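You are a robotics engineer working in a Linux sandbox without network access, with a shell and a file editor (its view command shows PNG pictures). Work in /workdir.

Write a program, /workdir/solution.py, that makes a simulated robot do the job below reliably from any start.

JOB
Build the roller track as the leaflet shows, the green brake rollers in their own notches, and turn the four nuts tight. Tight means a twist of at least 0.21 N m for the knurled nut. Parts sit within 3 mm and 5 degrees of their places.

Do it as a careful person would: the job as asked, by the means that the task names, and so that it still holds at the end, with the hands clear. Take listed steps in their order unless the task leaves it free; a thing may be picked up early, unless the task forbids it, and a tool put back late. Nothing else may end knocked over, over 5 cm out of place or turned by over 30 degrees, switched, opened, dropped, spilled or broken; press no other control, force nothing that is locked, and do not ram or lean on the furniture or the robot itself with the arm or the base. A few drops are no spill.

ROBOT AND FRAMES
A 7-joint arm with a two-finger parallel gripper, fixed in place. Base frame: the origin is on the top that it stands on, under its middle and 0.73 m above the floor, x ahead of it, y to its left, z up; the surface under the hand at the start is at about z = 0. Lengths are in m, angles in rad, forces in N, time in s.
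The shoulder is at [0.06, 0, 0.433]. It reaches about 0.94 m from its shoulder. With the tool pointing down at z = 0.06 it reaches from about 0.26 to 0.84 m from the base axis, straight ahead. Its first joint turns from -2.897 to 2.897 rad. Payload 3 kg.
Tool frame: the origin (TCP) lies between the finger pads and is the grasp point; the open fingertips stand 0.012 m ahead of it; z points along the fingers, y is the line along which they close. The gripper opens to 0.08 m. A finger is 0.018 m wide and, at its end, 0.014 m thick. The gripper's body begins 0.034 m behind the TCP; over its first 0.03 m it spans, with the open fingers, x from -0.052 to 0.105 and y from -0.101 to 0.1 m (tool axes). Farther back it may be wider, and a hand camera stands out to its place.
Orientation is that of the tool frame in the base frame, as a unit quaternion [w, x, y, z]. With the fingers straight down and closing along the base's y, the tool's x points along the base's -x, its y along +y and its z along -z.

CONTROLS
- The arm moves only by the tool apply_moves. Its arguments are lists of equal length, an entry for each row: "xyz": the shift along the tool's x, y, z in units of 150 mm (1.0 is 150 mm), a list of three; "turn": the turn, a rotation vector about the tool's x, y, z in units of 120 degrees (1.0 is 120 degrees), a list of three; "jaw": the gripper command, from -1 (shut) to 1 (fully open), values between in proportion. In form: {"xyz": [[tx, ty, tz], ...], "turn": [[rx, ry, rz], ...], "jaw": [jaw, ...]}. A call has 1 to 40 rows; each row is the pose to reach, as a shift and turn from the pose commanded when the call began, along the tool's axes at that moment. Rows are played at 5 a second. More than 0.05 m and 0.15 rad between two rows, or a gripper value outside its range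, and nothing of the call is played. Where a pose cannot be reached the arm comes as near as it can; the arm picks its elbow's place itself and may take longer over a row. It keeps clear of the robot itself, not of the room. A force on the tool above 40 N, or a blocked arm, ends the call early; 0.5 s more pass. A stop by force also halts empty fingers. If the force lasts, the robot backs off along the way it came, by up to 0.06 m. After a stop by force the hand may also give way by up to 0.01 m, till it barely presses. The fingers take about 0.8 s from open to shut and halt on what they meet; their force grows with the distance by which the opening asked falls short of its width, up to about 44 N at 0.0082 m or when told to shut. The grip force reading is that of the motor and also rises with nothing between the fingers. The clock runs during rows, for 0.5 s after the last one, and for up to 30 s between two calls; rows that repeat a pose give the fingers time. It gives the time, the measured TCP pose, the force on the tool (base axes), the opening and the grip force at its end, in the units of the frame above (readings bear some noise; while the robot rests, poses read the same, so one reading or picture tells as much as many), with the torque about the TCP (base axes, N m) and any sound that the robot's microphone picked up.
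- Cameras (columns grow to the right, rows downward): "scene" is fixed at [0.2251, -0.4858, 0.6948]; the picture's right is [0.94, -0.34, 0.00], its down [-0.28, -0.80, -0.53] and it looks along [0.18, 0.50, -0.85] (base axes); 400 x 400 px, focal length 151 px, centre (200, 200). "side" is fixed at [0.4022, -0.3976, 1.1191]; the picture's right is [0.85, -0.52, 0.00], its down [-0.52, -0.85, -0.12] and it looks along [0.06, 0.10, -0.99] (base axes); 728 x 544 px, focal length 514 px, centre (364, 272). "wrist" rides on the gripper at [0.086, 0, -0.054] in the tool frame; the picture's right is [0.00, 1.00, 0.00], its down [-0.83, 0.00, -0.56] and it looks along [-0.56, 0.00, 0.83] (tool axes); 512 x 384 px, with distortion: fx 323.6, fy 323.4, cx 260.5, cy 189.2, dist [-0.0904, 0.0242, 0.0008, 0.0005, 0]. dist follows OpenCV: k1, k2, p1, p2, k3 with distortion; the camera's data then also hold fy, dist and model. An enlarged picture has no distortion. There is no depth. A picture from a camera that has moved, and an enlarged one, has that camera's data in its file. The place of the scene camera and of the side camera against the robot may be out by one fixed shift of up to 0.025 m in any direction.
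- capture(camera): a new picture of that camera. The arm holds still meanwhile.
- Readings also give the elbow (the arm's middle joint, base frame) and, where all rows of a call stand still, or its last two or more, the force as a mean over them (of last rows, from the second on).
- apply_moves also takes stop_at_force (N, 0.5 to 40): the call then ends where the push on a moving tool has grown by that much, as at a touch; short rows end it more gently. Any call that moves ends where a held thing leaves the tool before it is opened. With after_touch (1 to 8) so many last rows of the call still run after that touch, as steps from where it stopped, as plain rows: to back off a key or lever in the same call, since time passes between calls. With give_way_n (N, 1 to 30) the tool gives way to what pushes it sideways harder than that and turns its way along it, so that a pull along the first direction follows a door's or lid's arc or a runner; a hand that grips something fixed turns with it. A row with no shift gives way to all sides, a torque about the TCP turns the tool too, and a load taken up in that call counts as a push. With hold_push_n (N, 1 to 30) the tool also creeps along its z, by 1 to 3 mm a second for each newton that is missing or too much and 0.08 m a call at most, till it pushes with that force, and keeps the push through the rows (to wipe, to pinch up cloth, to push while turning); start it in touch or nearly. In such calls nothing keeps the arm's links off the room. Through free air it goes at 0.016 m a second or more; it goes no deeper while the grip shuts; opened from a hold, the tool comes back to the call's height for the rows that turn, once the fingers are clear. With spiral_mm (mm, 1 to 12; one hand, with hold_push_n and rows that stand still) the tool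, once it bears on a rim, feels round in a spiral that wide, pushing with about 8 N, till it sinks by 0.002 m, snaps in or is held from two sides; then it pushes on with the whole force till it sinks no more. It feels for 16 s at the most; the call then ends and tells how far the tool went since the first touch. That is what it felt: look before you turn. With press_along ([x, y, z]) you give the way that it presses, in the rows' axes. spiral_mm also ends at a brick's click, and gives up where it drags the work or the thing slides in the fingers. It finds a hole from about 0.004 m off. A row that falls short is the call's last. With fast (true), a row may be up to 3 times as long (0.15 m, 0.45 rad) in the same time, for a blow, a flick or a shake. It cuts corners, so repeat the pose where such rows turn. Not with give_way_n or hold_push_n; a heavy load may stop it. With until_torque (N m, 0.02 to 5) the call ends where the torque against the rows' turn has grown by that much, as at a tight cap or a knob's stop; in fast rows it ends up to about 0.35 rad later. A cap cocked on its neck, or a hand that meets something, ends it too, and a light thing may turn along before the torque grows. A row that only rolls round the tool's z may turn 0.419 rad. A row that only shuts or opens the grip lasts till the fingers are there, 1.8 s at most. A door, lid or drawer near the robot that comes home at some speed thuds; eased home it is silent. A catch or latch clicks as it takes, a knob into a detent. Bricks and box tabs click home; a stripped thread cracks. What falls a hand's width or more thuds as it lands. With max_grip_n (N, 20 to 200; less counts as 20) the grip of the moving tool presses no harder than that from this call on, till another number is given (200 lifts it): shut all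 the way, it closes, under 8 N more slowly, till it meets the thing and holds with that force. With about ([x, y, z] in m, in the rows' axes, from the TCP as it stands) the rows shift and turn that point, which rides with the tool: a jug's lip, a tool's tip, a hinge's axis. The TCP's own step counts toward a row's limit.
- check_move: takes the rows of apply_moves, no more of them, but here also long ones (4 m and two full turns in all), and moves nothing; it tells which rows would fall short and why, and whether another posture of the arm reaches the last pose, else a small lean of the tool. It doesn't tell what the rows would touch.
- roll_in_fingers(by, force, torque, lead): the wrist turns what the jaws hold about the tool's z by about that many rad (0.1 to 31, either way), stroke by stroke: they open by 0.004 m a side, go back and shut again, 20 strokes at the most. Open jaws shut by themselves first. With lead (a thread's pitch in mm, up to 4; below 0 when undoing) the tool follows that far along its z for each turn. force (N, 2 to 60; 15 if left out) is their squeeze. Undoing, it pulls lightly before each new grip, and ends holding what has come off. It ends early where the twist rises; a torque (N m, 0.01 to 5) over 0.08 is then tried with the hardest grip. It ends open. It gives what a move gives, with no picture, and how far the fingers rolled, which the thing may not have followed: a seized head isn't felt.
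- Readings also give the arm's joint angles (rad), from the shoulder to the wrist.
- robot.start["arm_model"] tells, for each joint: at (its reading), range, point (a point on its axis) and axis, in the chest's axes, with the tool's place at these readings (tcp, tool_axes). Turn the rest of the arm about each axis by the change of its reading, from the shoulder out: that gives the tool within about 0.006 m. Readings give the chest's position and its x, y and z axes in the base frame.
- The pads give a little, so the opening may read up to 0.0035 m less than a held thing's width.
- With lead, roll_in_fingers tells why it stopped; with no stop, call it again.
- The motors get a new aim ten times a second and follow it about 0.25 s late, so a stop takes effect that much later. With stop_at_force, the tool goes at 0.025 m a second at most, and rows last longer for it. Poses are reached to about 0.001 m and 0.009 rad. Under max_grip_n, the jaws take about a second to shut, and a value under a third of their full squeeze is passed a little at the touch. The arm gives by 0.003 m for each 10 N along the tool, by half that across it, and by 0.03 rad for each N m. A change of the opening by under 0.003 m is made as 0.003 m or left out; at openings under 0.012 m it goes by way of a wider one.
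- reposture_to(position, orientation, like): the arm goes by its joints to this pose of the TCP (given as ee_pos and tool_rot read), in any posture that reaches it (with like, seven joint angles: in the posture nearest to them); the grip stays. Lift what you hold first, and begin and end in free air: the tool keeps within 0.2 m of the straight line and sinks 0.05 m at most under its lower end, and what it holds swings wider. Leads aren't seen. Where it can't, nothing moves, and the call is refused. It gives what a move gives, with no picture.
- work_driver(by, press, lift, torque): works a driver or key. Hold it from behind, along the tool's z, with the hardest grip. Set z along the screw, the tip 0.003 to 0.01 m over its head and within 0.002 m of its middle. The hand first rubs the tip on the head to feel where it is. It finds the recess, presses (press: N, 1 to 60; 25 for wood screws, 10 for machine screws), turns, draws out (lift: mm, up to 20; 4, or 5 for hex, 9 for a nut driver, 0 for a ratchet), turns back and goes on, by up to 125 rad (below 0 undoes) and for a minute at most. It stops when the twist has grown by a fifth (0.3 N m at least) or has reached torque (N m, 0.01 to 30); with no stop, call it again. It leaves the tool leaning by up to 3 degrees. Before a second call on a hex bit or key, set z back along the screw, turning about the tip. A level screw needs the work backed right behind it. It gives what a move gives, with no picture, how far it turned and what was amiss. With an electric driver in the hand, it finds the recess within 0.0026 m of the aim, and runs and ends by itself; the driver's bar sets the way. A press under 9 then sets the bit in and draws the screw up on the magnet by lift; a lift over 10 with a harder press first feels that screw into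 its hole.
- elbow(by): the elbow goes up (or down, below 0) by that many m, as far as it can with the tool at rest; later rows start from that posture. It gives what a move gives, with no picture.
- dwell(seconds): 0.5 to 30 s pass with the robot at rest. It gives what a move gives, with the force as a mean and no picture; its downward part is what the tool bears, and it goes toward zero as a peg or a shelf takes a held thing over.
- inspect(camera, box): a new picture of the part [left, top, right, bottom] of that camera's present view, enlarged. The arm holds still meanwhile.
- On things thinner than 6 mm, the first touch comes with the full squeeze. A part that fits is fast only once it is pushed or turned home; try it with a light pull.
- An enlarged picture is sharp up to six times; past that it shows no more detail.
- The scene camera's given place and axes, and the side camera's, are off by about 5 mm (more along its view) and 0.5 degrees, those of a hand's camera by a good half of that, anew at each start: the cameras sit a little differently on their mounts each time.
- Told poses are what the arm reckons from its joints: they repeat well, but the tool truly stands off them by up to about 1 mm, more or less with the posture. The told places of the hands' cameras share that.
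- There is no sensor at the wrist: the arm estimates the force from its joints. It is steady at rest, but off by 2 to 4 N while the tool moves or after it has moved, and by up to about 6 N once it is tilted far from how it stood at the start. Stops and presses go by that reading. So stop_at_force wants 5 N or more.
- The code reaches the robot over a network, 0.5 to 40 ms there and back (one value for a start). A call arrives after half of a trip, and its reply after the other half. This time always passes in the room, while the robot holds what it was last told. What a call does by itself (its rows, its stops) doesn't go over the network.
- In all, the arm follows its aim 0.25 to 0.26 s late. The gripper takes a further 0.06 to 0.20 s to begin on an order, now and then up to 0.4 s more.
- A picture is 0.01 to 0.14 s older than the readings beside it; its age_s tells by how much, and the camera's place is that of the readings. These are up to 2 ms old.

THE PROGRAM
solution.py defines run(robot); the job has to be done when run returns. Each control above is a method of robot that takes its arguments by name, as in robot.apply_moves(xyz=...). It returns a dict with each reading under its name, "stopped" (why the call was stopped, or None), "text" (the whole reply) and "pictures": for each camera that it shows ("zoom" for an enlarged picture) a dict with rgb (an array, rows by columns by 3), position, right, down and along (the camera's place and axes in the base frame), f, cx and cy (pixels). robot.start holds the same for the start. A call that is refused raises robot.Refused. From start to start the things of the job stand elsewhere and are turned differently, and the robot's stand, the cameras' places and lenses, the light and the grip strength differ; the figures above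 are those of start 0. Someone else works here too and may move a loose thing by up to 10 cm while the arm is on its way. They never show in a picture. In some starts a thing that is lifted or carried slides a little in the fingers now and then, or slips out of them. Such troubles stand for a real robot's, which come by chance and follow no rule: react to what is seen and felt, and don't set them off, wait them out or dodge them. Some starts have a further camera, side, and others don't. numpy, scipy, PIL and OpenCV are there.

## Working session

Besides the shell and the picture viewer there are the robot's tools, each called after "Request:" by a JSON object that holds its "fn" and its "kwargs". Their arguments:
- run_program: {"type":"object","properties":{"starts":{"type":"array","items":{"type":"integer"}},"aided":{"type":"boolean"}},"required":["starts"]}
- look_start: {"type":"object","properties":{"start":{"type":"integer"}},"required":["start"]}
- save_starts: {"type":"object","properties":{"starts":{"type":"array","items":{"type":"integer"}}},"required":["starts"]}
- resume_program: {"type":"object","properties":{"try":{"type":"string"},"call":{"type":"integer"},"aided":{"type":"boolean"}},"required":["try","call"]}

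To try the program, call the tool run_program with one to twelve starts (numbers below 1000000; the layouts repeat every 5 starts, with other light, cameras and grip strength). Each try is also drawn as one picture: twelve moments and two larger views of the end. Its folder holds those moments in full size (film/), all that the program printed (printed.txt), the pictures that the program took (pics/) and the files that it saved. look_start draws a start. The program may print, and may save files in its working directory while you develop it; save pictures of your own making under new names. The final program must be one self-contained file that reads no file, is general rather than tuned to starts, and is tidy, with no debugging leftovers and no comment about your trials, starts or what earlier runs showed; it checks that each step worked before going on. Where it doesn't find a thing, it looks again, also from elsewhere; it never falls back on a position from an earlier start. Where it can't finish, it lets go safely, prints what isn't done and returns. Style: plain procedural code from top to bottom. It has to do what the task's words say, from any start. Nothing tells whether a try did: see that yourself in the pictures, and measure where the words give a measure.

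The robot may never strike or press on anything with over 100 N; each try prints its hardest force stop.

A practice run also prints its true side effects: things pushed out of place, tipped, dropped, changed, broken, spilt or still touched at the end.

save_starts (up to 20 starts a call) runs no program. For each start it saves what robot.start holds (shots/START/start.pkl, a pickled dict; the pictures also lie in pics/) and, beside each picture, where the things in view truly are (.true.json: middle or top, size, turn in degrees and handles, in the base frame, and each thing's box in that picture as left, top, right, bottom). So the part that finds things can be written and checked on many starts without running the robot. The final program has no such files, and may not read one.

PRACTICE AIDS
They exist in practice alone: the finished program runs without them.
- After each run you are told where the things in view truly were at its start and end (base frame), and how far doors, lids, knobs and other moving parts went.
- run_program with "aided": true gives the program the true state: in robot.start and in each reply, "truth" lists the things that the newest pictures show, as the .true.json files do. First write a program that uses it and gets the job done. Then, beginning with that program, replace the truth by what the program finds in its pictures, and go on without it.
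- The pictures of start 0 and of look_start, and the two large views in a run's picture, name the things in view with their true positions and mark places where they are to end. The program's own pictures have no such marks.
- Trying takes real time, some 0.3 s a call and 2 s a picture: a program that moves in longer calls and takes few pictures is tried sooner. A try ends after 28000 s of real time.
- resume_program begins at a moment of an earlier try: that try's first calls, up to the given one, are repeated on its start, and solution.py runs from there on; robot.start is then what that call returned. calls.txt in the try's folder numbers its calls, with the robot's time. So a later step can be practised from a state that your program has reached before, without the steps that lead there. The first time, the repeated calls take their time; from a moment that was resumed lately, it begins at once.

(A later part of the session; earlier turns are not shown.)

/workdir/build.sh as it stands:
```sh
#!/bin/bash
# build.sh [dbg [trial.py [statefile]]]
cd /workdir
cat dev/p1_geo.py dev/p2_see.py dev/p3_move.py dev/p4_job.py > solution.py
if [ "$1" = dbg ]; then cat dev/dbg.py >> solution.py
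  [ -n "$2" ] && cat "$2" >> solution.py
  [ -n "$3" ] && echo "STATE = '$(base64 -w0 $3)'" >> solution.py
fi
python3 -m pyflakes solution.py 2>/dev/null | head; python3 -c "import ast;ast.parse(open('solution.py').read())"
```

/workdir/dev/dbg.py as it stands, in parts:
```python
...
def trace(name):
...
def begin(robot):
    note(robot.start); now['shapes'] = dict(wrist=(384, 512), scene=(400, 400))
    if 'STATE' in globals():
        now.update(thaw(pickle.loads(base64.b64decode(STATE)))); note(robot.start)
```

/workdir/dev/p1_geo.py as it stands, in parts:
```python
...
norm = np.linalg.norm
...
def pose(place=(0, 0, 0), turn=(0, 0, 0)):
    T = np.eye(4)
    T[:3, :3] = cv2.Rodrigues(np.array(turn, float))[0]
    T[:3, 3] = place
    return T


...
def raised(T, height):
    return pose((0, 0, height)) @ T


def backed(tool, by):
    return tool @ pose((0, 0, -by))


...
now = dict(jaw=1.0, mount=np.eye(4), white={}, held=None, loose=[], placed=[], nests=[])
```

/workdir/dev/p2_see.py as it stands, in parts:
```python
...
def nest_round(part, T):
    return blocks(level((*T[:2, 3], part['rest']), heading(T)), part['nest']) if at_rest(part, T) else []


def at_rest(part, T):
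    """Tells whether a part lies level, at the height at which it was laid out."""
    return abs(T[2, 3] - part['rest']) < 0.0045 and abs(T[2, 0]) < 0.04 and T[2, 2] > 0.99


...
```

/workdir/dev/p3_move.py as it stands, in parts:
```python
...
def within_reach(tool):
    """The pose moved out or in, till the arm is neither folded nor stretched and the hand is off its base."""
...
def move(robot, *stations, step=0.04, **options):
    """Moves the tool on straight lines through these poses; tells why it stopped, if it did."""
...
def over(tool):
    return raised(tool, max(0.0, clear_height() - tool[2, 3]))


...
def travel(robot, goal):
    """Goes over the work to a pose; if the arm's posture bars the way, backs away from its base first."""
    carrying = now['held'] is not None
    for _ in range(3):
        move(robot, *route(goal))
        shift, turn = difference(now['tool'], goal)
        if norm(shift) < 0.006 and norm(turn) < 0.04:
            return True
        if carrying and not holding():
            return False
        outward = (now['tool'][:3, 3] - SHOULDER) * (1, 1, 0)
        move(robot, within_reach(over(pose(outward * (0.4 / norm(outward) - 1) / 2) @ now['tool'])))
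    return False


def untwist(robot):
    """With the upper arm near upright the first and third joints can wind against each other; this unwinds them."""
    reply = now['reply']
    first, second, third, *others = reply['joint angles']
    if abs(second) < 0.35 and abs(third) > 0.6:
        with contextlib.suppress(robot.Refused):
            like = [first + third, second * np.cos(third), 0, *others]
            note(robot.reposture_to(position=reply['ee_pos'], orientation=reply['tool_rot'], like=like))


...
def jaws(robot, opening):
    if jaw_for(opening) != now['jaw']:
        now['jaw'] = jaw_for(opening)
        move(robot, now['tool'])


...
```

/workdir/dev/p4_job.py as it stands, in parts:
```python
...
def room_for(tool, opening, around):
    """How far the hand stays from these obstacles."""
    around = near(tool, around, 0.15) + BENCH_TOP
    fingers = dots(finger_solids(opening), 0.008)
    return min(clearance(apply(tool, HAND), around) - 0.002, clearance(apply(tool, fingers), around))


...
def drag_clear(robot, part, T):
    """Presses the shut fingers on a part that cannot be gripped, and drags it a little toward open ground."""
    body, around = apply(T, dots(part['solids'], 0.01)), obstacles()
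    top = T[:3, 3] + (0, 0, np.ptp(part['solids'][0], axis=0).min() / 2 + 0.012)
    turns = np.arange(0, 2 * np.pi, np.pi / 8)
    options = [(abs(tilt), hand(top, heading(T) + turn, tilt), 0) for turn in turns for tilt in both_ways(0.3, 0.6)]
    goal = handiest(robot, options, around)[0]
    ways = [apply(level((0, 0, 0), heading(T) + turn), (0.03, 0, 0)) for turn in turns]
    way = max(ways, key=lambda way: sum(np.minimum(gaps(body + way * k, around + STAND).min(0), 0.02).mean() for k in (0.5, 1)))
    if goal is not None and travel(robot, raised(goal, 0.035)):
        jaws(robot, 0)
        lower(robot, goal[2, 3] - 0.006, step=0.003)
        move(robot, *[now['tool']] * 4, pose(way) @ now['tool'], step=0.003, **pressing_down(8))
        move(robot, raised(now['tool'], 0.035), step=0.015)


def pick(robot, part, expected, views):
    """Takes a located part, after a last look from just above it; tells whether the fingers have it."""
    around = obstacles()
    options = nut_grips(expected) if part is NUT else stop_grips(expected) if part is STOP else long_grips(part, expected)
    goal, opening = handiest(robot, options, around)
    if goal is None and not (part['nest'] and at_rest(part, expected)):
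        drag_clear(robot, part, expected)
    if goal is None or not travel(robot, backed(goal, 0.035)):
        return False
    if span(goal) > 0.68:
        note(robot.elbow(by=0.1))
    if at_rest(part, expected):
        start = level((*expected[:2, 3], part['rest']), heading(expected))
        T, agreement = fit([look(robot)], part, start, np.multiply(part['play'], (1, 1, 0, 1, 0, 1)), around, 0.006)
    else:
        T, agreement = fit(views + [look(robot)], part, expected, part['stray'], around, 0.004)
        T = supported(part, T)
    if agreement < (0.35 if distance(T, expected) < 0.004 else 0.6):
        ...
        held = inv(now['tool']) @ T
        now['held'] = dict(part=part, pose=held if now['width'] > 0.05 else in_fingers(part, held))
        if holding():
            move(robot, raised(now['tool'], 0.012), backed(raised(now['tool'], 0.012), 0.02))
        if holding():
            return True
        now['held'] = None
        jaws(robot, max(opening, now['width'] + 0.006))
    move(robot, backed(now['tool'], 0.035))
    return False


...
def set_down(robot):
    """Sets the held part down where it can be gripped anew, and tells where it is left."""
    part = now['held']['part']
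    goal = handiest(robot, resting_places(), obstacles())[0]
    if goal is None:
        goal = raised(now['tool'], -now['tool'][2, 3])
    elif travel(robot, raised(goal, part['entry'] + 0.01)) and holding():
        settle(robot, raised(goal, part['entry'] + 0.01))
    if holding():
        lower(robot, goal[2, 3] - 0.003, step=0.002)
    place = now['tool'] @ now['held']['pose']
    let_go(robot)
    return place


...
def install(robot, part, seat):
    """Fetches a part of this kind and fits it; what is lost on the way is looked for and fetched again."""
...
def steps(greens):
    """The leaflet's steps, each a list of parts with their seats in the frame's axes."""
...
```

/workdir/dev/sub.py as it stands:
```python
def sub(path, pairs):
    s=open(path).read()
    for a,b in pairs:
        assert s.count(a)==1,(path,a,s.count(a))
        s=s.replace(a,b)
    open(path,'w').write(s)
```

Request:
{"fn": "resume_program", "kwargs": {"try": "042_start2", "call": 239, "aided": true}}

```text
start 2: the program ran to its end; ended at 671 s after 212 calls; force stops 1, the hardest at 54 N; side effects: none; picture: runs/047_start2/film.png
truly, at the start (base frame, m): steel roller middle [0.213, -0.208, 0.026], turned 0.0 degrees; steel roller middle [0.783, -0.208, 0.026], turned 0.0 degrees; steel roller middle [0.121, -0.208, 0.026], turned 0.0 degrees; green brake roller middle [0.829, -0.208, 0.026], turned 0.0 degrees; steel roller middle [0.737, -0.208, 0.026], turned 0.0 degrees; steel roller middle [0.075, -0.208, 0.026], turned 0.0 degrees; green brake roller middle [0.875, -0.208, 0.026], turned 0.0 degrees; steel roller middle [0.167, -0.208, 0.026], turned 0.0 degrees; end stop middle [-0.045, -0.25, 0.038], turned 0.0 degrees; guide rail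 middle [0.256, -0.392, 0.009], turned 13.0 degrees; guide rail middle [0.726, -0.342, 0.009], turned -2.0 degrees; knurled nut middle [0.018, -0.32, 0.009], turned -85.0 degrees; knurled nut middle [0.015, -0.374, 0.009], turned -110.0 degrees; knurled nut middle [0.015, -0.255, 0.009], turned -73.0 degrees; knurled nut middle [0.011, -0.156, 0.009], turned -111.0 degrees; track leaflet middle [0.572, 0.057, 0.133], turned -5.0 degrees
truly, at the end (base frame, m): steel roller middle [0.483, -0.205, 0.036], turned 0.0 degrees; steel roller middle [0.525, -0.205, 0.036], turned 0.0 degrees; steel roller middle [0.356, -0.206, 0.037], turned 0.0 degrees; green brake roller middle [0.568, -0.204, 0.036], turned 0.0 degrees; steel roller middle [0.609, -0.204, 0.037], turned 0.0 degrees; steel roller middle [0.315, -0.204, 0.036], turned 0.0 degrees; green brake roller middle [0.441, -0.206, 0.036], turned 0.0 degrees; steel roller middle [0.399, -0.205, 0.036], turned 0.0 degrees; end stop middle [0.639, -0.205, 0.048], turned 180.0 degrees; guide rail middle [0.256, -0.392, 0.009], turned 13.0 degrees; guide rail middle [0.726, -0.342, 0.009], turned -2.0 degrees; knurled nut middle [0.024, -0.319, 0.009], turned -83.0 degrees; knurled nut middle [0.015, -0.374, 0.009], turned -110.0 degrees; knurled nut middle [0.017, -0.255, 0.009], turned -72.0 degrees; knurled nut middle [0.011, -0.156, 0.009], turned -111.0 degrees; track leaflet middle [0.572, 0.057, 0.133], turned -5.0 degrees
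43 True (13, [240, -248, 154]) [([224, -219, 52], 0, 11)]
129 True (75, [-25, -293, 154]) [([22, -289, 21], -5, 90), ([325, -207, 53], -180, 90)]
199 True (158, [73, -303, 154]) [([-45, -255, 38], 180, 0)]
210 DROP end stop [0.6379, -0.2048, 0.1051]
no repick
clock 671.4 calls 212 views 38 real 850 j5 (1.894, 92)
```

```bash
cd /workdir; grep -n "force on the tool\|blocked" runs/047*/log.txt | grep -v "as much as" | cut -c1-330;  ./lg 047 155 212 150 | grep -v "view " | grep -v "detect_astray\|<- search\|apply 1 " | sed -e 's/ q \[.*\]//' | head -70
```

```text
[ 156 571.6] . apply 2 [-49.9,-246.4,95.4,90.0,0.0,-11.4] w 0.0077 F [2.0,3.5,-1.6]
[ 156 571.6] <- pick True
[ 156 571.6] insert (,[163.7,0.0,49.0,90.0,0.0,0.0])
[ 157 572.5] . apply 8 [-52.3,-252.8,124.8,89.9,0.1,-11.6] w 0.0077 F [0.8,2.8,-0.9] 
[ 158 573.7] . apply 3 [-52.2,-252.9,124.9,90.0,0.1,-11.6] w 0.0077 F [1.0,2.9,-0.8]
[ 158 573.7] TESTDROP 6 [73.4,-303.7,154.0,-90.0,-0.0,-170.6]
[ 159 574.4] . apply 26 [-52.6,-253.7,126.0,90.0,-0.2,-11.1] w 0.0077 F [0.3,3.4,-1.0] 
[ 160 575.1] . apply 2 [-56.5,-263.3,129.9,89.9,-0.3,-11.1] w 0.0077 F [0.9,1.9,-0.4]
[ 161 575.9] . apply 26 [-56.5,-263.4,130.7,90.0,-0.2,-11.1] w 0.0077 F [0.8,1.2,-0.1] 
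[ 162 576.9] . apply 2 [-78.3,-316.0,151.9,90.0,-0.4,-10.6] w 0.0077 F [0.4,3.8,-0.6]
[ 163 577.7] . apply 23 [-78.2,-315.9,151.7,90.0,-0.4,-10.6] w 0.0077 F [0.3,3.7,-0.5] 
[ 164 578.4] <- insert False
[ 164 578.4] set_down ()
[ 165 578.4] handiest [-46.0,-249.8,63.9,90.0,0.2,-0.0] 0.019700000000000002
[ 166 580.8] . apply 6 [-45.4,-249.1,103.9,89.7,0.2,-0.0] w 0.0077 F [1.8,2.5,-0.8] 
[ 168 585.0] . apply 22 s9 [-45.9,-250.7,80.3,90.2,0.2,0.0] w 0.0077 F [0.8,2.4,0.1] stopped in row 15: TOUCH
[ 170 587.2] . apply 2 [-45.7,-250.5,110.6,90.2,0.3,0.2] w 0.0167 F [1.8,0.4,-1.4]
[ 171 588.5] <- set_down [-45.9,-250.0,54.4,90.2,-0.1,0.0]
[ 171 588.5] search (,end stop,[-45.9,-250.0,54.4,90.2,-0.1,0.0])
[ 172 591.0] . apply 8 [-46.1,-367.4,279.6,90.1,-0.2,-0.2] w 0.0799 F [1.6,2.0,-0.3] 
[ 173 591.0] examine (,end stop,[-45.6,-250.0,33.6,89.8,-7.1,0.5])
[ 174 596.0] . apply 7 [23.2,-306.0,159.1,89.5,0.0,0.2] w 0.0799 F [1.4,0.6,-0.8] 
[ 176 597.5] . apply 5 [-46.1,-290.6,159.6,89.5,0.1,0.1] w 0.0799 F [1.0,1.5,-0.1] 
[ 178 599.1] . apply 5 [-117.1,-290.3,159.2,90.0,0.0,0.2] w 0.0799 F [2.0,1.3,-0.2] 
[ 179 599.1] <- examine ([-45.0,-254.5,38.0,89.7,-0.1,-0.2],(view31,view32,view33))
[ 179 599.1] FOUND ([-45.0,-254.5,38.0,89.7,-0.1,-0.2],('end s',[-45,-255,38],180,0,[0,0,0]))
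[ 179 599.1] pick (,end stop,[-45.0,-254.5,38.0,89.7,-0.1,-0.2],(view31,view32,view33))
[ 180 599.1] handiest [-45.1,-254.5,64.0,89.7,-0.1,-0.2] 0.0195
[ 181 628.1] . apply 5 [-44.5,-254.8,99.8,89.9,-0.3,-0.5] w 0.0799 F [0.6,3.0,0.6] 
[ 182 628.1] fit ((view34),end stop,[-45.0,-254.5,38.0,89.7,0.0,0.0]) -> ([-44.5,-254.3,38.0,89.6,-0.0,-0.5],0.987)
[ 186 633.1] . apply 8 s9 [-44.6,-254.3,63.6,89.8,0.3,-0.6] w 0.02 F [1.0,1.6,-0.1] 
[ 188 635.1] . apply 2 [-44.4,-253.8,95.5,89.3,0.3,-0.7] w 0.0077 F [0.0,1.5,-1.5]
[ 188 635.1] <- pick True
[ 188 635.1] insert (,[163.7,0.0,49.0,90.0,0.0,0.0])
[ 189 641.0] . apply 26 [637.1,-203.9,155.2,90.3,0.1,-0.2] w 0.0077 F [0.2,1.6,-0.6] 
[ 190 641.0] truth held end stop minus belief [0.8,-0.3,0.4] yaw -180.0 tilt 0
[ 190 641.0] held [637.2,-203.7,129.6,90.3,-0.2,-0.2] in [0.2,0.0,-25.6,0.0,-0.3,0.0]
[ 190 641.0] fit ((view35),frame,[474.0,-205.6,0.0,-0.2,0.0,0.0]) -> ([474.1,-205.2,0.0,-0.2,0.0,0.0],0.7388)
[ 190 641.0] <- aim [637.8,-205.8,74.6,-90.2,-0.3,-180.0]
[ 191 643.8] . apply 10 s15 [637.2,-205.6,108.5,89.7,0.6,0.2] w 0.0077 F [1.0,1.3,-1.4] 
[ 194 653.8] . apply 40 s9 [638.3,-205.5,73.1,89.7,0.3,-0.0] w 0.0077 F [0.4,2.1,0.7] stopped in row 40: TOUCH
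[ 194 653.8] <- insert True
[ 196 655.6] . apply 2 [637.4,-205.1,102.8,89.8,0.3,-0.0] w 0.0167 F [2.0,0.4,-0.6]
[ 197 657.0] sits_right (,end stop,[163.7,0.0,49.0,90.0,0.0,0.0])
[ 198 658.7] . apply 6 [547.7,-246.1,175.0,89.5,-0.2,0.0] w 0.0797 F [2.8,1.8,-1.2] 
[ 199 658.7] fit ((view36),end stop,[637.7,-206.1,49.0,89.8,0.0,0.0]) -> ([638.0,-205.5,48.2,89.7,-0.2,0.0],0.9203)
[ 199 658.7] <- sits_right True
[ 199 658.7] <- install True
[ 199 658.7] RESULT end stop True (158,[73,-303,154]) 1 [([-45,-255,38],180,0,[0,0,0])]
[ 200 659.9] . apply 3 [547.8,-246.0,174.9,89.5,-0.1,0.1] w 0.0797 F [2.8,1.8,-1.2]
[ 201 659.9] pick (,end stop,[637.7,-206.1,49.0,89.8,0.0,0.0],(view37))
[ 202 659.9] handiest [637.7,-206.1,75.0,89.8,0.0,0.0] 0.0195
[ 203 661.7] . apply 6 [637.2,-206.1,110.0,90.0,-0.1,0.1] w 0.0797 F [1.7,3.0,0.6] 
[ 204 661.7] fit ((view37,view38),end stop,[637.7,-206.1,49.0,89.8,0.0,0.0]) -> ([638.4,-205.2,47.1,89.6,0.1,-0.6],0.9865)
[ 208 667.2] . apply 8 s9 [638.3,-205.0,73.5,89.6,-0.3,-0.5] w 0.0196 F [1.8,2.4,-0.5] 
[ 210 669.5] . apply 2 [637.9,-204.8,105.1,89.5,-0.5,-0.5] w 0.0 F [0.1,-0.2,-1.5] q stopped in row 2: the held thing left the tool; the commanded pos
[ 212 671.4] <- pick False
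```

```bash
cd /workdir; ./lg 047 129 164 260 | grep -v "view " | grep -v "detect_astray\|<- search" | sed -e 's/ F \[/ F[/' | head -60; grep -n "stopped\|halt" runs/047*/log.txt | grep -v "as much as" | cut -c1-300; sed -n '396,403p' runs/047_start2/calls.txt
```

```text
[ 129 538.6] fit ((view25),end stop,[637.7,-206.1,49.0,89.8,0.0,0.0]) -> ([638.3,-205.2,48.1,89.8,-0.3,-0.0],1)
[ 129 538.6] <- sits_right True
[ 129 538.6] <- install True
[ 129 538.6] RESULT end stop True (75,[-25,-293,154]) 2 [([22,-289,21],-5,90,[-1,0,-2]),([325,-207,53],-180,90,[0,0,-1])]
[ 130 539.8] . apply 3 [547.8,-246.7,175.1,89.8,0.0,0.2] w 0.0799 F[1.2,1.3,-0.7]
[ 131 539.8] pick (,end stop,[637.7,-206.1,49.0,89.8,0.0,0.0],(view26))
[ 132 539.8] handiest [637.7,-206.1,75.0,89.8,0.0,0.0] 0.0195
[ 133 541.6] . apply 6 [637.9,-205.4,110.3,89.8,-0.3,-0.2] w 0.0799 F[0.4,1.5,-0.6] q [-0.4,0.7,0.1,1.9,-0.1,0.5,-1.9] 
[ 134 541.6] fit ((view26,view27),end stop,[637.7,-206.1,49.0,89.8,0.0,0.0]) -> ([639.1,-204.6,46.4,89.8,-0.0,-1.0],0.9445)
[ 135 543.1] . apply 1 [638.2,-205.5,110.2,89.8,-0.3,-0.2] w 0.0196 F[0.6,1.6,-0.6]
[ 136 543.9] . apply 1 [638.0,-204.3,102.4,89.8,0.2,-1.1] w 0.0196 F[1.0,0.8,0.2]
[ 137 546.0] . apply 8 s9 [638.7,-204.9,72.7,89.8,0.2,-1.1] w 0.0196 F[-0.5,0.6,0.7] q [-0.4,0.8,0.0,1.9,-0.1,0.4,-1.9] 
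[ 138 546.9] . apply 1 [638.2,-205.0,72.6,89.8,-0.0,-0.6] w 0.0077 F[-2.5,-0.1,1.4]
[ 139 547.8] . apply 2 [637.5,-204.7,104.2,89.8,-0.0,-0.8] w 0.0077 F[1.1,0.9,-2.7]
[ 139 547.8] <- pick True
[ 139 547.8] set_down ()
[ 140 547.8] handiest [-46.0,-249.5,64.2,90.0,0.0,-0.0] 0.019700000000000002
[ 141 554.3] . apply 28 [-45.7,-249.3,103.0,90.2,0.1,-0.2] w 0.0077 F[0.0,0.2,-0.4] q [-1.9,0.4,-0.2,3.0,-0.4,-0.2,-3.3] 
[ 142 557.6] . apply 21 s9 [-45.7,-249.5,80.3,90.1,0.0,-0.3] w 0.0077 F[1.3,0.3,-1.5] q [-1.8,0.5,-0.2,3.0,-0.4,-0.3,-3.2] stopped in row 13: TOUCH
[ 143 558.5] . apply 1 [-45.7,-249.5,80.2,90.1,0.0,-0.3] w 0.0167 F[1.3,-0.1,-0.7]
[ 144 559.4] . apply 2 [-45.7,-249.1,110.5,90.1,0.0,-0.3] w 0.0167 F[0.1,1.2,-1.2]
[ 145 560.7] . apply 1 [-45.6,-249.1,110.2,90.1,0.0,-0.3] w 0.0799 F[0.0,1.3,-1.0]
[ 145 560.7] <- set_down [-45.6,-249.1,54.1,90.1,-0.0,-0.3]
[ 145 560.7] install (,end stop,[163.7,0.0,49.0,90.0,0.0,0.0])
[ 145 560.7] locate (,end stop,[-45.6,-249.1,54.1,90.1,-0.0,-0.3])
[ 146 562.5] . apply 6 [43.2,-313.7,179.9,89.8,0.0,0.2] w 0.0799 F[0.6,1.6,-0.3] q [-2.1,-0.0,0.5,3.0,0.0,0.2,-3.2] 
[ 147 562.5] stock (view28,(end stop)) end s [-45,-245,38,90]
[ 147 562.5] <- locate ([-45.1,-245.4,37.7,90.3,-0.0,0.3],(view28))
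[ 147 562.5] pick (,end stop,[-45.1,-245.4,37.7,90.3,-0.0,0.3],(view28))
[ 148 562.5] handiest [-45.5,-245.4,63.9,90.3,-0.0,-11.2] 0.023473386615901225
[ 149 564.4] . apply 6 [-52.6,-245.7,97.5,90.5,-0.1,-11.0] w 0.0799 F[0.8,1.6,-0.6] q [-2.6,0.4,0.4,3.0,-0.1,-0.1,-3.7] 
[ 150 564.4] fit ((view29),end stop,[-45.1,-245.4,38.0,90.3,0.0,0.0]) -> ([-44.7,-245.8,38.0,90.3,0.0,-0.1],0.9142)
[ 151 565.8] . apply 1 [-52.5,-245.7,97.6,90.4,-0.2,-11.1] w 0.0238 F[0.8,1.8,-0.7]
[ 152 566.5] . apply 1 [-50.7,-245.8,94.5,90.6,0.1,-11.4] w 0.0238 F[0.6,2.2,-0.6]
[ 153 567.2] . apply 1 [-51.4,-245.2,93.2,90.4,0.1,-11.4] w 0.0238 F[0.5,1.4,-0.2]
[ 154 569.4] . apply 8 s9 [-45.5,-246.2,64.0,89.9,-0.0,-11.5] w 0.0238 F[1.5,1.7,-0.8] q [-2.5,0.5,0.3,2.9,-0.1,-0.2,-3.7] 
[ 155 570.7] . apply 1 [-48.3,-246.5,63.7,89.8,0.1,-10.7] w 0.0094 F[-5.3,3.0,-0.8]
[ 156 571.6] . apply 2 [-49.9,-246.4,95.4,90.0,0.0,-11.4] w 0.0077 F[2.0,3.5,-1.6]
[ 156 571.6] <- pick True
[ 156 571.6] insert (,[163.7,0.0,49.0,90.0,0.0,0.0])
[ 157 572.5] . apply 8 [-52.3,-252.8,124.8,89.9,0.1,-11.6] w 0.0077 F[0.8,2.8,-0.9] q [-2.9,0.3,0.7,3.0,-0.2,0.1,-3.6] 
[ 158 573.7] . apply 3 [-52.2,-252.9,124.9,90.0,0.1,-11.6] w 0.0077 F[1.0,2.9,-0.8]
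[ 158 573.7] TESTDROP 6 [73.4,-303.7,154.0,-90.0,-0.0,-170.6]
[ 159 574.4] . apply 26 [-52.6,-253.7,126.0,90.0,-0.2,-11.1] w 0.0077 F[0.3,3.4,-1.0] q [-2.9,0.3,0.7,3.0,-0.2,0.1,-3.6] 
[ 160 575.1] . apply 2 [-56.5,-263.3,129.9,89.9,-0.3,-11.1] w 0.0077 F[0.9,1.9,-0.4]
[ 161 575.9] . apply 26 [-56.5,-263.4,130.7,90.0,-0.2,-11.1] w 0.0077 F[0.8,1.2,-0.1] q [-2.9,0.3,0.7,3.0,-0.1,0.1,-3.6] 
[ 162 576.9] . apply 2 [-78.3,-316.0,151.9,90.0,-0.4,-10.6] w 0.0077 F[0.4,3.8,-0.6]
[ 163 577.7] . apply 23 [-78.2,-315.9,151.7,90.0,-0.4,-10.6] w 0.0077 F[0.3,3.7,-0.5] q [-2.9,0.2,0.8,2.8,-0.0,0.3,-3.6] 
[ 164 578.4] . apply 1 [-90.0,-341.9,153.8,90.0,-0.5,-10.7] w 0.0077 F[0.6,2.5,-1.5]
[ 164 578.4] <- insert False
[ 164 578.4] set_down ()
337:[ 210  669.5]   . apply 2  [637.9, -204.8, 105.1, 89.5, -0.5, -0.5] w 0.0 F [0.1, -0.2, -1.5] q  stopped in row 2: the held thing left the tool; the commanded pose is now the measured one 
396 572.5 s apply_moves
397 573.7 s apply_moves
398 574.4 s apply_moves
399 575.1 s apply_moves
400 575.9 s apply_moves
401 576.9 s apply_moves
402 577.7 s apply_moves
403 578.4 s apply_moves
```

```bash
cd /workdir; for r in runs/04[0-7]_* runs/03[3-9]_*; do grep -H "stopped" $r/log.txt | grep -v "as much as\|left the tool\|twist\|spiral\|felt" | sed -e 's/, /,/g' -e 's/ q \[[^]]*\]//' -e 's/runs.//' -e 's/.log.txt//' | cut -c1-250; done | head -30
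```

```text
042_start2:[ 168  167.6]    . apply 2  [872.0,-209.9,33.0,90.1,0.4,-25.9] w 0.0252 F [1.7,0.7,-0.1] q  stopped in row 2: the force on the tool passed its limit at 54 N (the readings are from after the stop); the commanded pose is now the measured one
042_start2:[ 325  417.6]    . apply 9  [357.0,-342.6,57.8,7.7,0.0,-0.2] w 0.0799 F [1.2,1.5,-0.6] stopped in row 9: the force on the tool passed its limit at 40 N (the readings are from after the stop); the commanded pose is now the measured one 
033_start29:[ 448  711.2]    . apply 13  [451.9,-142.9,110.6,2.1,-10.7,0.5] w 0.0181 F [1.1,4.1,-1.4] stopped in row 4: the force on the tool passed its limit at 40 N (the readings are from after the stop); the commanded pose is now the measured one 
033_start29:[ 450  713.2]    . apply 12  [469.3,-168.2,108.4,3.3,-9.7,0.8] w 0.0207 F [-0.4,4.2,-1.5] stopped in row 4: the force on the tool passed its limit at 40 N (the readings are from after the stop); the commanded pose is now the measured one 
033_start32:[  19   27.5]   . apply 12  [522.0,-270.7,350.8,89.4,25.9,-1.2] w 0.0799 F [-0.4,-1.4,1.3] stopped in row 11: the arm was blocked (upper arm on something outside); the commanded pose is now the measured one 
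033_start32:[  20   29.1]   . apply 2  [520.1,-271.6,350.3,89.1,25.9,-1.0] w 0.0799 F [0.3,-0.2,0.4] q  stopped in row 2: the arm was blocked (upper arm on something outside); the commanded pose is now the measured one 
033_start32:[  21   30.4]   . apply 4  [485.1,-270.1,358.0,89.4,25.7,-0.7] w 0.0799 F [1.3,0.5,-0.9] q  stopped in row 4: the arm was blocked; the commanded pose is now the measured one 
033_start32:[  22   31.9]   . apply 2  [483.9,-270.5,358.3,89.5,25.8,-0.6] w 0.0799 F [1.0,-0.1,0.4] q  stopped in row 2: the arm was blocked (upper arm on something outside); the commanded pose is now the measured one 
033_start32:[ 212  312.8]    . apply 1  [483.9,-206.9,63.3,90.3,-11.0,-0.0] w 0.0252 F [-2.1,1.4,5.5] q  stopped in row 1: the force on the tool passed its limit at 40 N (the readings are from after the stop); the commanded pose is now the measured o
033_start32:[ 217  316.8]    . apply 25 {'stop_at_force': 9} [483.3,-204.9,57.3,90.1,-11.4,-0.6] w 0.0253 F [-0.9,2.1,1.2] stopped in row 4: the force on the tool passed its limit at 40 N (the readings are from after the stop); the commanded pose is 
033_start32:[ 283  455.5]    . apply 1  [483.4,-206.1,61.5,90.3,-10.5,-0.2] w 0.0253 F [-2.0,2.2,4.2] q  stopped in row 1: the force on the tool passed its limit at 40 N (the readings are from after the stop); the commanded pose is now the measured o
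033_start36:[  17   27.4]   . apply 12  [519.5,-270.4,352.1,90.3,25.7,-0.4] w 0.08 F [-0.7,-0.1,1.4] stopped in row 11: the arm was blocked; the commanded pose is now the measured one 
033_start36:[  18   28.2]   . apply 2  [515.4,-271.9,352.5,90.0,25.7,-0.4] w 0.08 F [-1.7,-0.4,1.4] q  stopped in row 2: the arm was blocked (upper arm on something outside); the commanded pose is now the measured one 
033_start36:[  19   29.2]   . apply 4  [512.4,-273.2,353.1,89.8,25.7,-0.5] w 0.08 F [-1.7,-1.1,1.3] q  stopped in row 3: the arm was blocked (upper arm on something outside); the commanded pose is now the measured one 
033_start36:[  20   30.0]   . apply 2  [511.6,-273.3,353.3,89.8,25.7,-0.5] w 0.08 F [-0.8,-1.2,0.6] q  stopped in row 2: the arm was blocked (upper arm on something outside); the commanded pose is now the measured one 
033_start36:[  21   31.9]   . apply 4  [505.4,-275.8,354.5,89.3,25.7,-0.6] w 0.08 F [-2.0,-1.4,0.2] q  stopped in row 3: the arm was blocked (upper arm on something outside); the commanded pose is now the measured one 
033_start36:[  22   32.8]   . apply 2  [489.2,-267.9,354.7,89.3,25.7,-0.7] w 0.08 F [-1.7,-2.0,0.7] q  stopped in row 2: the arm was blocked (upper arm on something outside); the commanded pose is now the measured one 
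033_start36:[ 134  216.7]     . apply 12  [510.2,-273.8,353.3,90.1,25.8,-0.5] w 0.08 F [-0.8,-3.3,-0.6] stopped in row 12: the arm was blocked; the commanded pose is now the measured one 
033_start36:[ 135  218.5]     . apply 2  [491.5,-266.6,354.6,89.8,25.8,-0.8] w 0.08 F [-1.9,-2.3,0.6] q  stopped in row 2: the arm was blocked (upper arm on something outside); the commanded pose is now the measured one 
033_start36:[ 303  418.0]    . apply 40 {'stop_at_force': 9} [425.2,-123.1,66.1,0.1,0.0,-0.2] w 0.0195 F [-1.3,0.0,1.8] stopped in row 38: the force on the tool passed its limit at 40 N (the readings are from after the stop); the commanded pose is no
035_start0:[  43   69.9]  . apply 5  [330.9,-373.8,44.6,2.2,-1.1,-16.5] w 0.0195 F [-2.3,-2.7,0.5] stopped in row 5: the force on the tool passed its limit at 40 N (the readings are from after the stop); the commanded pose is now the measured one 
035_start0:[  44   70.8]  . apply 2  [329.9,-377.6,42.0,2.9,-0.6,-18.9] w 0.0195 F [-1.6,-0.5,-0.5] q  stopped in row 2: the force on the tool passed its limit at 40 N (the readings are from after the stop); the commanded pose is now the measured one
035_start0:[  45   71.5]  . apply 2  [328.6,-378.5,43.1,2.7,-0.8,-19.2] w 0.0195 F [-2.6,-1.1,-1.2] q  stopped in row 2: the force on the tool passed its limit at 40 N (the readings are from after the stop); the commanded pose is now the measured one
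035_start0:[  46   73.0]  . apply 2  [328.1,-385.8,48.5,2.9,-0.4,-22.5] w 0.0195 F [-4.9,-9.3,15.1] q  stopped in row 2: the force on the tool passed its limit at 63 N (the readings are from after the stop); the commanded pose is now the measured one
035_start0:[  47   73.7]  . apply 1  [328.0,-381.4,46.1,3.1,-0.9,-21.2] w 0.0195 F [-0.8,0.5,-1.2] q  stopped in row 1: the force on the tool passed its limit at 40 N (the readings are from after the stop); the commanded pose is now the measured one 
035_start0:[  48   74.5]  . apply 2  [327.0,-382.1,46.4,3.0,-0.6,-21.4] w 0.0195 F [-0.9,-0.3,-0.4] q  stopped in row 2: the force on the tool passed its limit at 40 N (the readings are from after the stop); the commanded pose is now the measured one
036_start0:[ 140  181.8]  . apply 6  [331.4,-414.4,26.2,5.8,0.1,35.7] w 0.0255 F [-0.7,0.9,-2.7] stopped in row 3: the force on the tool passed its limit at 40 N (the readings are from after the stop); the commanded pose is now the measured one 
039_start2:[ 257  356.0]    . apply 2  [872.0,-211.4,32.8,89.7,-0.4,-26.2] w 0.0254 F [3.2,0.5,-2.0] q  stopped in row 2: the force on the tool passed its limit at 48 N (the readings are from after the stop); the commanded pose is now the measured on
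```

```bash
cd /workdir; ./lg 042_start2 156 172 200 | grep -v "view " | sed -e 's/ F \[/ F[/'; echo; ./lg 042_start2 322 328 200 | grep -v "view "| sed -e 's/ F \[/ F[/'; echo; ./lg 033_start32 10 23 170 | grep apply | sed -e 's/ F \[/ F[/'
```

```text
[ 160 155.1] handiest [874.1,-209.1,30.3,89.8,-0.2,-26.4] 0.033
[ 161 159.9] . apply 7 [858.5,-210.0,62.6,90.4,0.4,-26.3] w 0.0799 F[1.5,3.0,-0.2] q [2.4,-1.6,-2.2,0.9,-1.2,0.6,-1.5] 
[ 162 161.4] . elbow 0 {'by': 0.1} [858.3,-209.3,61.8,89.9,0.1,-26.5] w 0.0799 F[0.5,2.8,-0.4] q [2.6,-1.4,-2.7,1.0,-0.5,0.4,-1.7] 
[ 163 161.4] fit ((view28),green roller,[875.8,-209.1,26.0,89.8,0.0,0.0]) -> ([875.5,-209.8,26.0,89.8,0.0,0.0],0.6808)
[ 164 162.6] . apply 1 [858.6,-209.1,61.8,89.9,0.1,-26.4] w 0.0335 F[0.6,2.1,-0.5]
[ 165 163.3] . apply 1 [860.7,-210.2,56.6,89.9,0.1,-26.5] w 0.0335 F[0.7,2.0,0.5]
[ 166 165.8] . apply 8 s9 [873.2,-209.9,30.3,90.2,-0.0,-26.1] w 0.0337 F[-0.6,1.7,-1.2] q [2.7,-1.7,-2.6,0.5,-0.6,0.6,-1.8] stopped in row 8: TOUCH
[ 167 166.7] . apply 1 [873.3,-209.9,30.4,90.1,0.1,-26.1] w 0.025 F[1.0,1.4,-1.9]
[ 168 167.6] . apply 2 [872.0,-209.9,33.0,90.1,0.4,-25.9] w 0.0252 F[1.7,0.7,-0.1] q stopped in row 2: the force on the tool passed its limit at 54 N (the readings are from after the stop); the comma
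[ 168 167.6] <- pick True
[ 168 167.6] insert (,[-33.8,0.0,36.0,90.0,0.0,0.0])
[ 169 171.5] . apply 17 [440.0,-203.1,110.7,89.4,-0.2,0.1] w 0.025 F[1.0,1.7,-0.8] q [1.8,-0.6,-2.5,2.5,-1.1,0.4,-1.2] 
[ 170 171.5] truth held green brake roller minus belief [0.0,-0.0,-1.8] yaw -1.0 tilt 23
[ 170 171.5] held [440.0,-203.0,105.8,89.4,-0.2,0.1] in [0.1,0.0,-4.9,0.0,0.0,0.0]
[ 170 171.5] fit ((view29),frame,[474.0,-205.6,0.0,-0.2,0.0,0.0]) -> ([474.0,-205.7,0.0,-0.2,0.0,0.0],0.8792)
[ 170 171.5] <- aim [440.2,-205.7,40.9,-90.2,0.0,-180.0]
[ 171 174.6] . apply 11 s15 [440.5,-206.1,57.1,90.0,-0.2,0.0] w 0.025 F[1.4,-0.2,-2.1] q [1.8,-0.8,-2.5,2.4,-1.4,0.4,-1.1] 
[ 172 179.0] . apply 24 s9 [441.0,-206.1,43.4,90.2,-0.6,-0.0] w 0.025 F[0.4,-0.1,1.4] q [1.8,-0.9,-2.5,2.3,-1.4,0.5,-1.1] stopped in row 19: TOUCH
[ 172 179.0] <- insert True

[ 322 403.0] . apply 5 [193.8,-283.9,196.5,7.1,-0.0,0.1] w 0.0799 F[1.2,0.4,-0.7] q [0.1,-0.3,-1.4,2.9,-0.9,0.4,-0.6] 
[ 323 403.0] detect_astray ((view59,view60,view61),rail,[356.8,-344.3,9.8,7.5,0.1,0.1],0.15,0.45)
[ 323 403.0] <- detect_astray ([357.2,-344.5,10.3,7.4,-0.2,-0.8])
[ 323 403.0] <- examine ([357.2,-344.5,10.3,7.4,-0.2,-0.8],(view59,view60,view61))
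[ 323 403.0] <- search ([357.2,-344.5,10.3,7.4,-0.2,-0.8],(view59,view60,view61))
[ 323 403.0] FOUND ([357.2,-344.5,10.3,7.4,-0.2,-0.8],('guide',[358,-344,9],8,0,[1,1,-1]))
[ 323 403.0] pick (,rail,[357.2,-344.5,10.3,7.4,-0.2,-0.8],(view59,view60,view61))
[ 324 403.0] handiest [357.2,-344.4,21.8,7.4,-0.2,-0.8] 0.032
[ 325 417.6] . apply 9 [357.0,-342.6,57.8,7.7,0.0,-0.2] w 0.0799 F[1.2,1.5,-0.6] q [1.5,-0.8,-2.5,2.3,-1.3,0.4,-0.1] stopped in row 9: the force on the tool passed its limit at 40 N (the readings are
[ 326 417.6] fit ((view62),rail,[357.2,-344.5,9.0,7.4,0.0,0.0]) -> ([357.2,-344.5,9.0,7.4,0.0,0.0],1)
[ 327 419.2] . apply 1 [357.1,-342.2,57.8,7.7,0.0,-0.2] w 0.0319 F[1.2,1.5,-0.7]
[ 328 419.9] . apply 1 [357.2,-344.4,49.9,7.2,0.0,-0.3] w 0.0319 F[0.0,1.9,0.3]

[ 10 16.2] . apply 9 [360.9,-245.5,157.6,90.3,0.3,-0.2] w 0.0799 F[-0.8,1.1,-0.9] q [-1.5,0.3,0.6,2.7,-0.7,0.3,-1.7] 
[ 12 19.9] . apply 11 [474.9,-126.0,414.4,89.8,0.1,0.1] w 0.0799 F[-0.2,0.8,-0.6] q [-1.3,-0.6,0.9,2.4,0.5,1.1,-2.3] 
[ 17 23.3] . apply 13 [805.2,-279.3,309.9,90.1,25.4,0.1] w 0.0799 F[0.8,-0.1,0.2] q [-2.9,-1.2,2.1,1.1,0.5,1.1,-2.1] 
[ 19 27.5] . apply 12 [522.0,-270.7,350.8,89.4,25.9,-1.2] w 0.0799 F[-0.4,-1.4,1.3] q [-2.0,-0.7,1.6,2.4,0.5,0.6,-2.3] stopped in row 11: the arm was blocked (upper arm 
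[ 20 29.1] . apply 2 [520.1,-271.6,350.3,89.1,25.9,-1.0] w 0.0799 F[0.3,-0.2,0.4] q stopped in row 2: the arm was blocked (upper arm on something outside); the commanded
[ 21 30.4] . apply 4 [485.1,-270.1,358.0,89.4,25.7,-0.7] w 0.0799 F[1.3,0.5,-0.9] q stopped in row 4: the arm was blocked; the commanded pose is now the measured one 
[ 22 31.9] . apply 2 [483.9,-270.5,358.3,89.5,25.8,-0.6] w 0.0799 F[1.0,-0.1,0.4] q stopped in row 2: the arm was blocked (upper arm on something outside); the commanded
[ 23 33.1] . apply 3 [474.6,-267.4,359.2,90.2,25.9,-0.0] w 0.0799 F[0.3,0.1,0.0]
```

```bash
cd /workdir/dev; cat > e.py <<'EOF'
from sub import sub
sub('p3_move.py', [
("abs(second) < 0.35 and abs(third) > 0.6", "abs(second) < 0.35 and abs(third) > 0.35"),
("""        move(robot, within_reach(over(pose(outward * (0.4 / norm(outward) - 1) / 2) @ now['tool'])))
""", """        move(robot, within_reach(over(pose(outward * (0.4 / norm(outward) - 1) / 2) @ now['tool'])))
        untwist(robot)
"""),
])
sub('p4_job.py', [
("""    if goal is not None and travel(robot, raised(goal, 0.035)):
        jaws(robot, 0)
""", """    jaws(robot, 0)
    if goal is not None and travel(robot, raised(goal, 0.035)):
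"""),
("""        move(robot, raised(now['tool'], 0.035), step=0.015)


def pick""", """        move(robot, over(now['tool']), step=0.015)


def pick"""),
("""    if goal is None and not (part['nest'] and at_rest(part, expected)):
        drag_clear(robot, part, expected)
    if goal is None or not travel(robot, backed(goal, 0.035)):
        return False
""", """    if goal is None:
        if not nest_round(part, expected):
            drag_clear(robot, part, expected)
        return False
    hover = next((by for by in (0.035, 0.05) if room_for(backed(goal, by), 0.08, around) > 0.002), 0.07)
    if not travel(robot, backed(goal, hover)):
        return False
"""),
("""    move(robot, backed(now['tool'], 0.035))
    return False
""", """    move(robot, backed(now['tool'], hover))
    return False
"""),
])
EOF
python3 e.py; cd ..; cat > dev/t_i.py <<'EOF'
MAXBAD = 8
def trial(robot):
    begin(robot); now['jaw'] = -1
    part, seat = sum(steps([1, 4]), [])[len(now['placed'])]
    print(install(robot, part, seat))
trace('drag_clear')
EOF
./build.sh dbg dev/t_i.py runs/042_start2/s0302.state; grep -n TESTDROP runs/042_start[02]/log.txt | tail -12
```

```text
runs/042_start2/log.txt:389:[ 274  320.4]    TESTDROP 6 [600.9, -233.7, 112.5, 178.8, 0.3, -179.9]
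runs/042_start2/log.txt:462:[ 314  390.2]    TESTDROP 5 [380.2, -332.0, 112.5, -174.5, 0.0, 180.0]
```

Request:
{"fn": "resume_program", "kwargs": {"try": "042_start2", "call": 314, "aided": true}}

```text
start 2: the program ran to its end; ended at 419 s after 20 calls; force stops 2, the hardest at 40 N; side effects: none; picture: runs/048_start2/film.png
truly, at the start (base frame, m): steel roller middle [0.213, -0.208, 0.026], turned 0.0 degrees; steel roller middle [0.783, -0.208, 0.026], turned 0.0 degrees; steel roller middle [0.121, -0.208, 0.026], turned 0.0 degrees; green brake roller middle [0.829, -0.208, 0.026], turned 0.0 degrees; steel roller middle [0.737, -0.208, 0.026], turned 0.0 degrees; steel roller middle [0.075, -0.208, 0.026], turned 0.0 degrees; green brake roller middle [0.875, -0.208, 0.026], turned 0.0 degrees; steel roller middle [0.167, -0.208, 0.026], turned 0.0 degrees; end stop middle [-0.045, -0.25, 0.038], turned 0.0 degrees; guide rail middle [0.256, -0.392, 0.009], turned 13.0 degrees; guide rail middle [0.726, -0.342, 0.009], turned -2.0 degrees; knurled nut middle [0.018, -0.32, 0.009], turned -85.0 degrees; knurled nut middle [0.015, -0.374, 0.009], turned -110.0 degrees; knurled nut middle [0.015, -0.255, 0.009], turned -73.0 degrees; knurled nut middle [0.011, -0.156, 0.009], turned -111.0 degrees; track leaflet middle [0.572, 0.057, 0.133], turned -5.0 degrees
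truly, at the end (base frame, m): steel roller middle [0.483, -0.205, 0.036], turned 0.0 degrees; steel roller middle [0.525, -0.205, 0.036], turned 0.0 degrees; steel roller middle [0.357, -0.204, 0.036], turned 0.0 degrees; green brake roller middle [0.568, -0.204, 0.036], turned 0.0 degrees; steel roller middle [0.609, -0.204, 0.037], turned 0.0 degrees; steel roller middle [0.315, -0.204, 0.036], turned 0.0 degrees; green brake roller middle [0.44, -0.206, 0.037], turned 0.0 degrees; steel roller middle [0.398, -0.205, 0.036], turned 0.0 degrees; end stop middle [0.639, -0.205, 0.048], turned 0.0 degrees; guide rail middle [0.474, -0.286, 0.054], turned 0.0 degrees; guide rail middle [0.355, -0.057, 0.009], turned -4.0 degrees; knurled nut middle [0.018, -0.32, 0.009], turned -85.0 degrees; knurled nut middle [0.015, -0.374, 0.009], turned -110.0 degrees; knurled nut middle [0.015, -0.255, 0.009], turned -73.0 degrees; knurled nut middle [0.011, -0.156, 0.009], turned -111.0 degrees; track leaflet middle [0.585, 0.082, 0.133], turned -9.0 degrees
True
clock 419.1 calls 20 views 4 real 174 j5 (1.562, 9)
```

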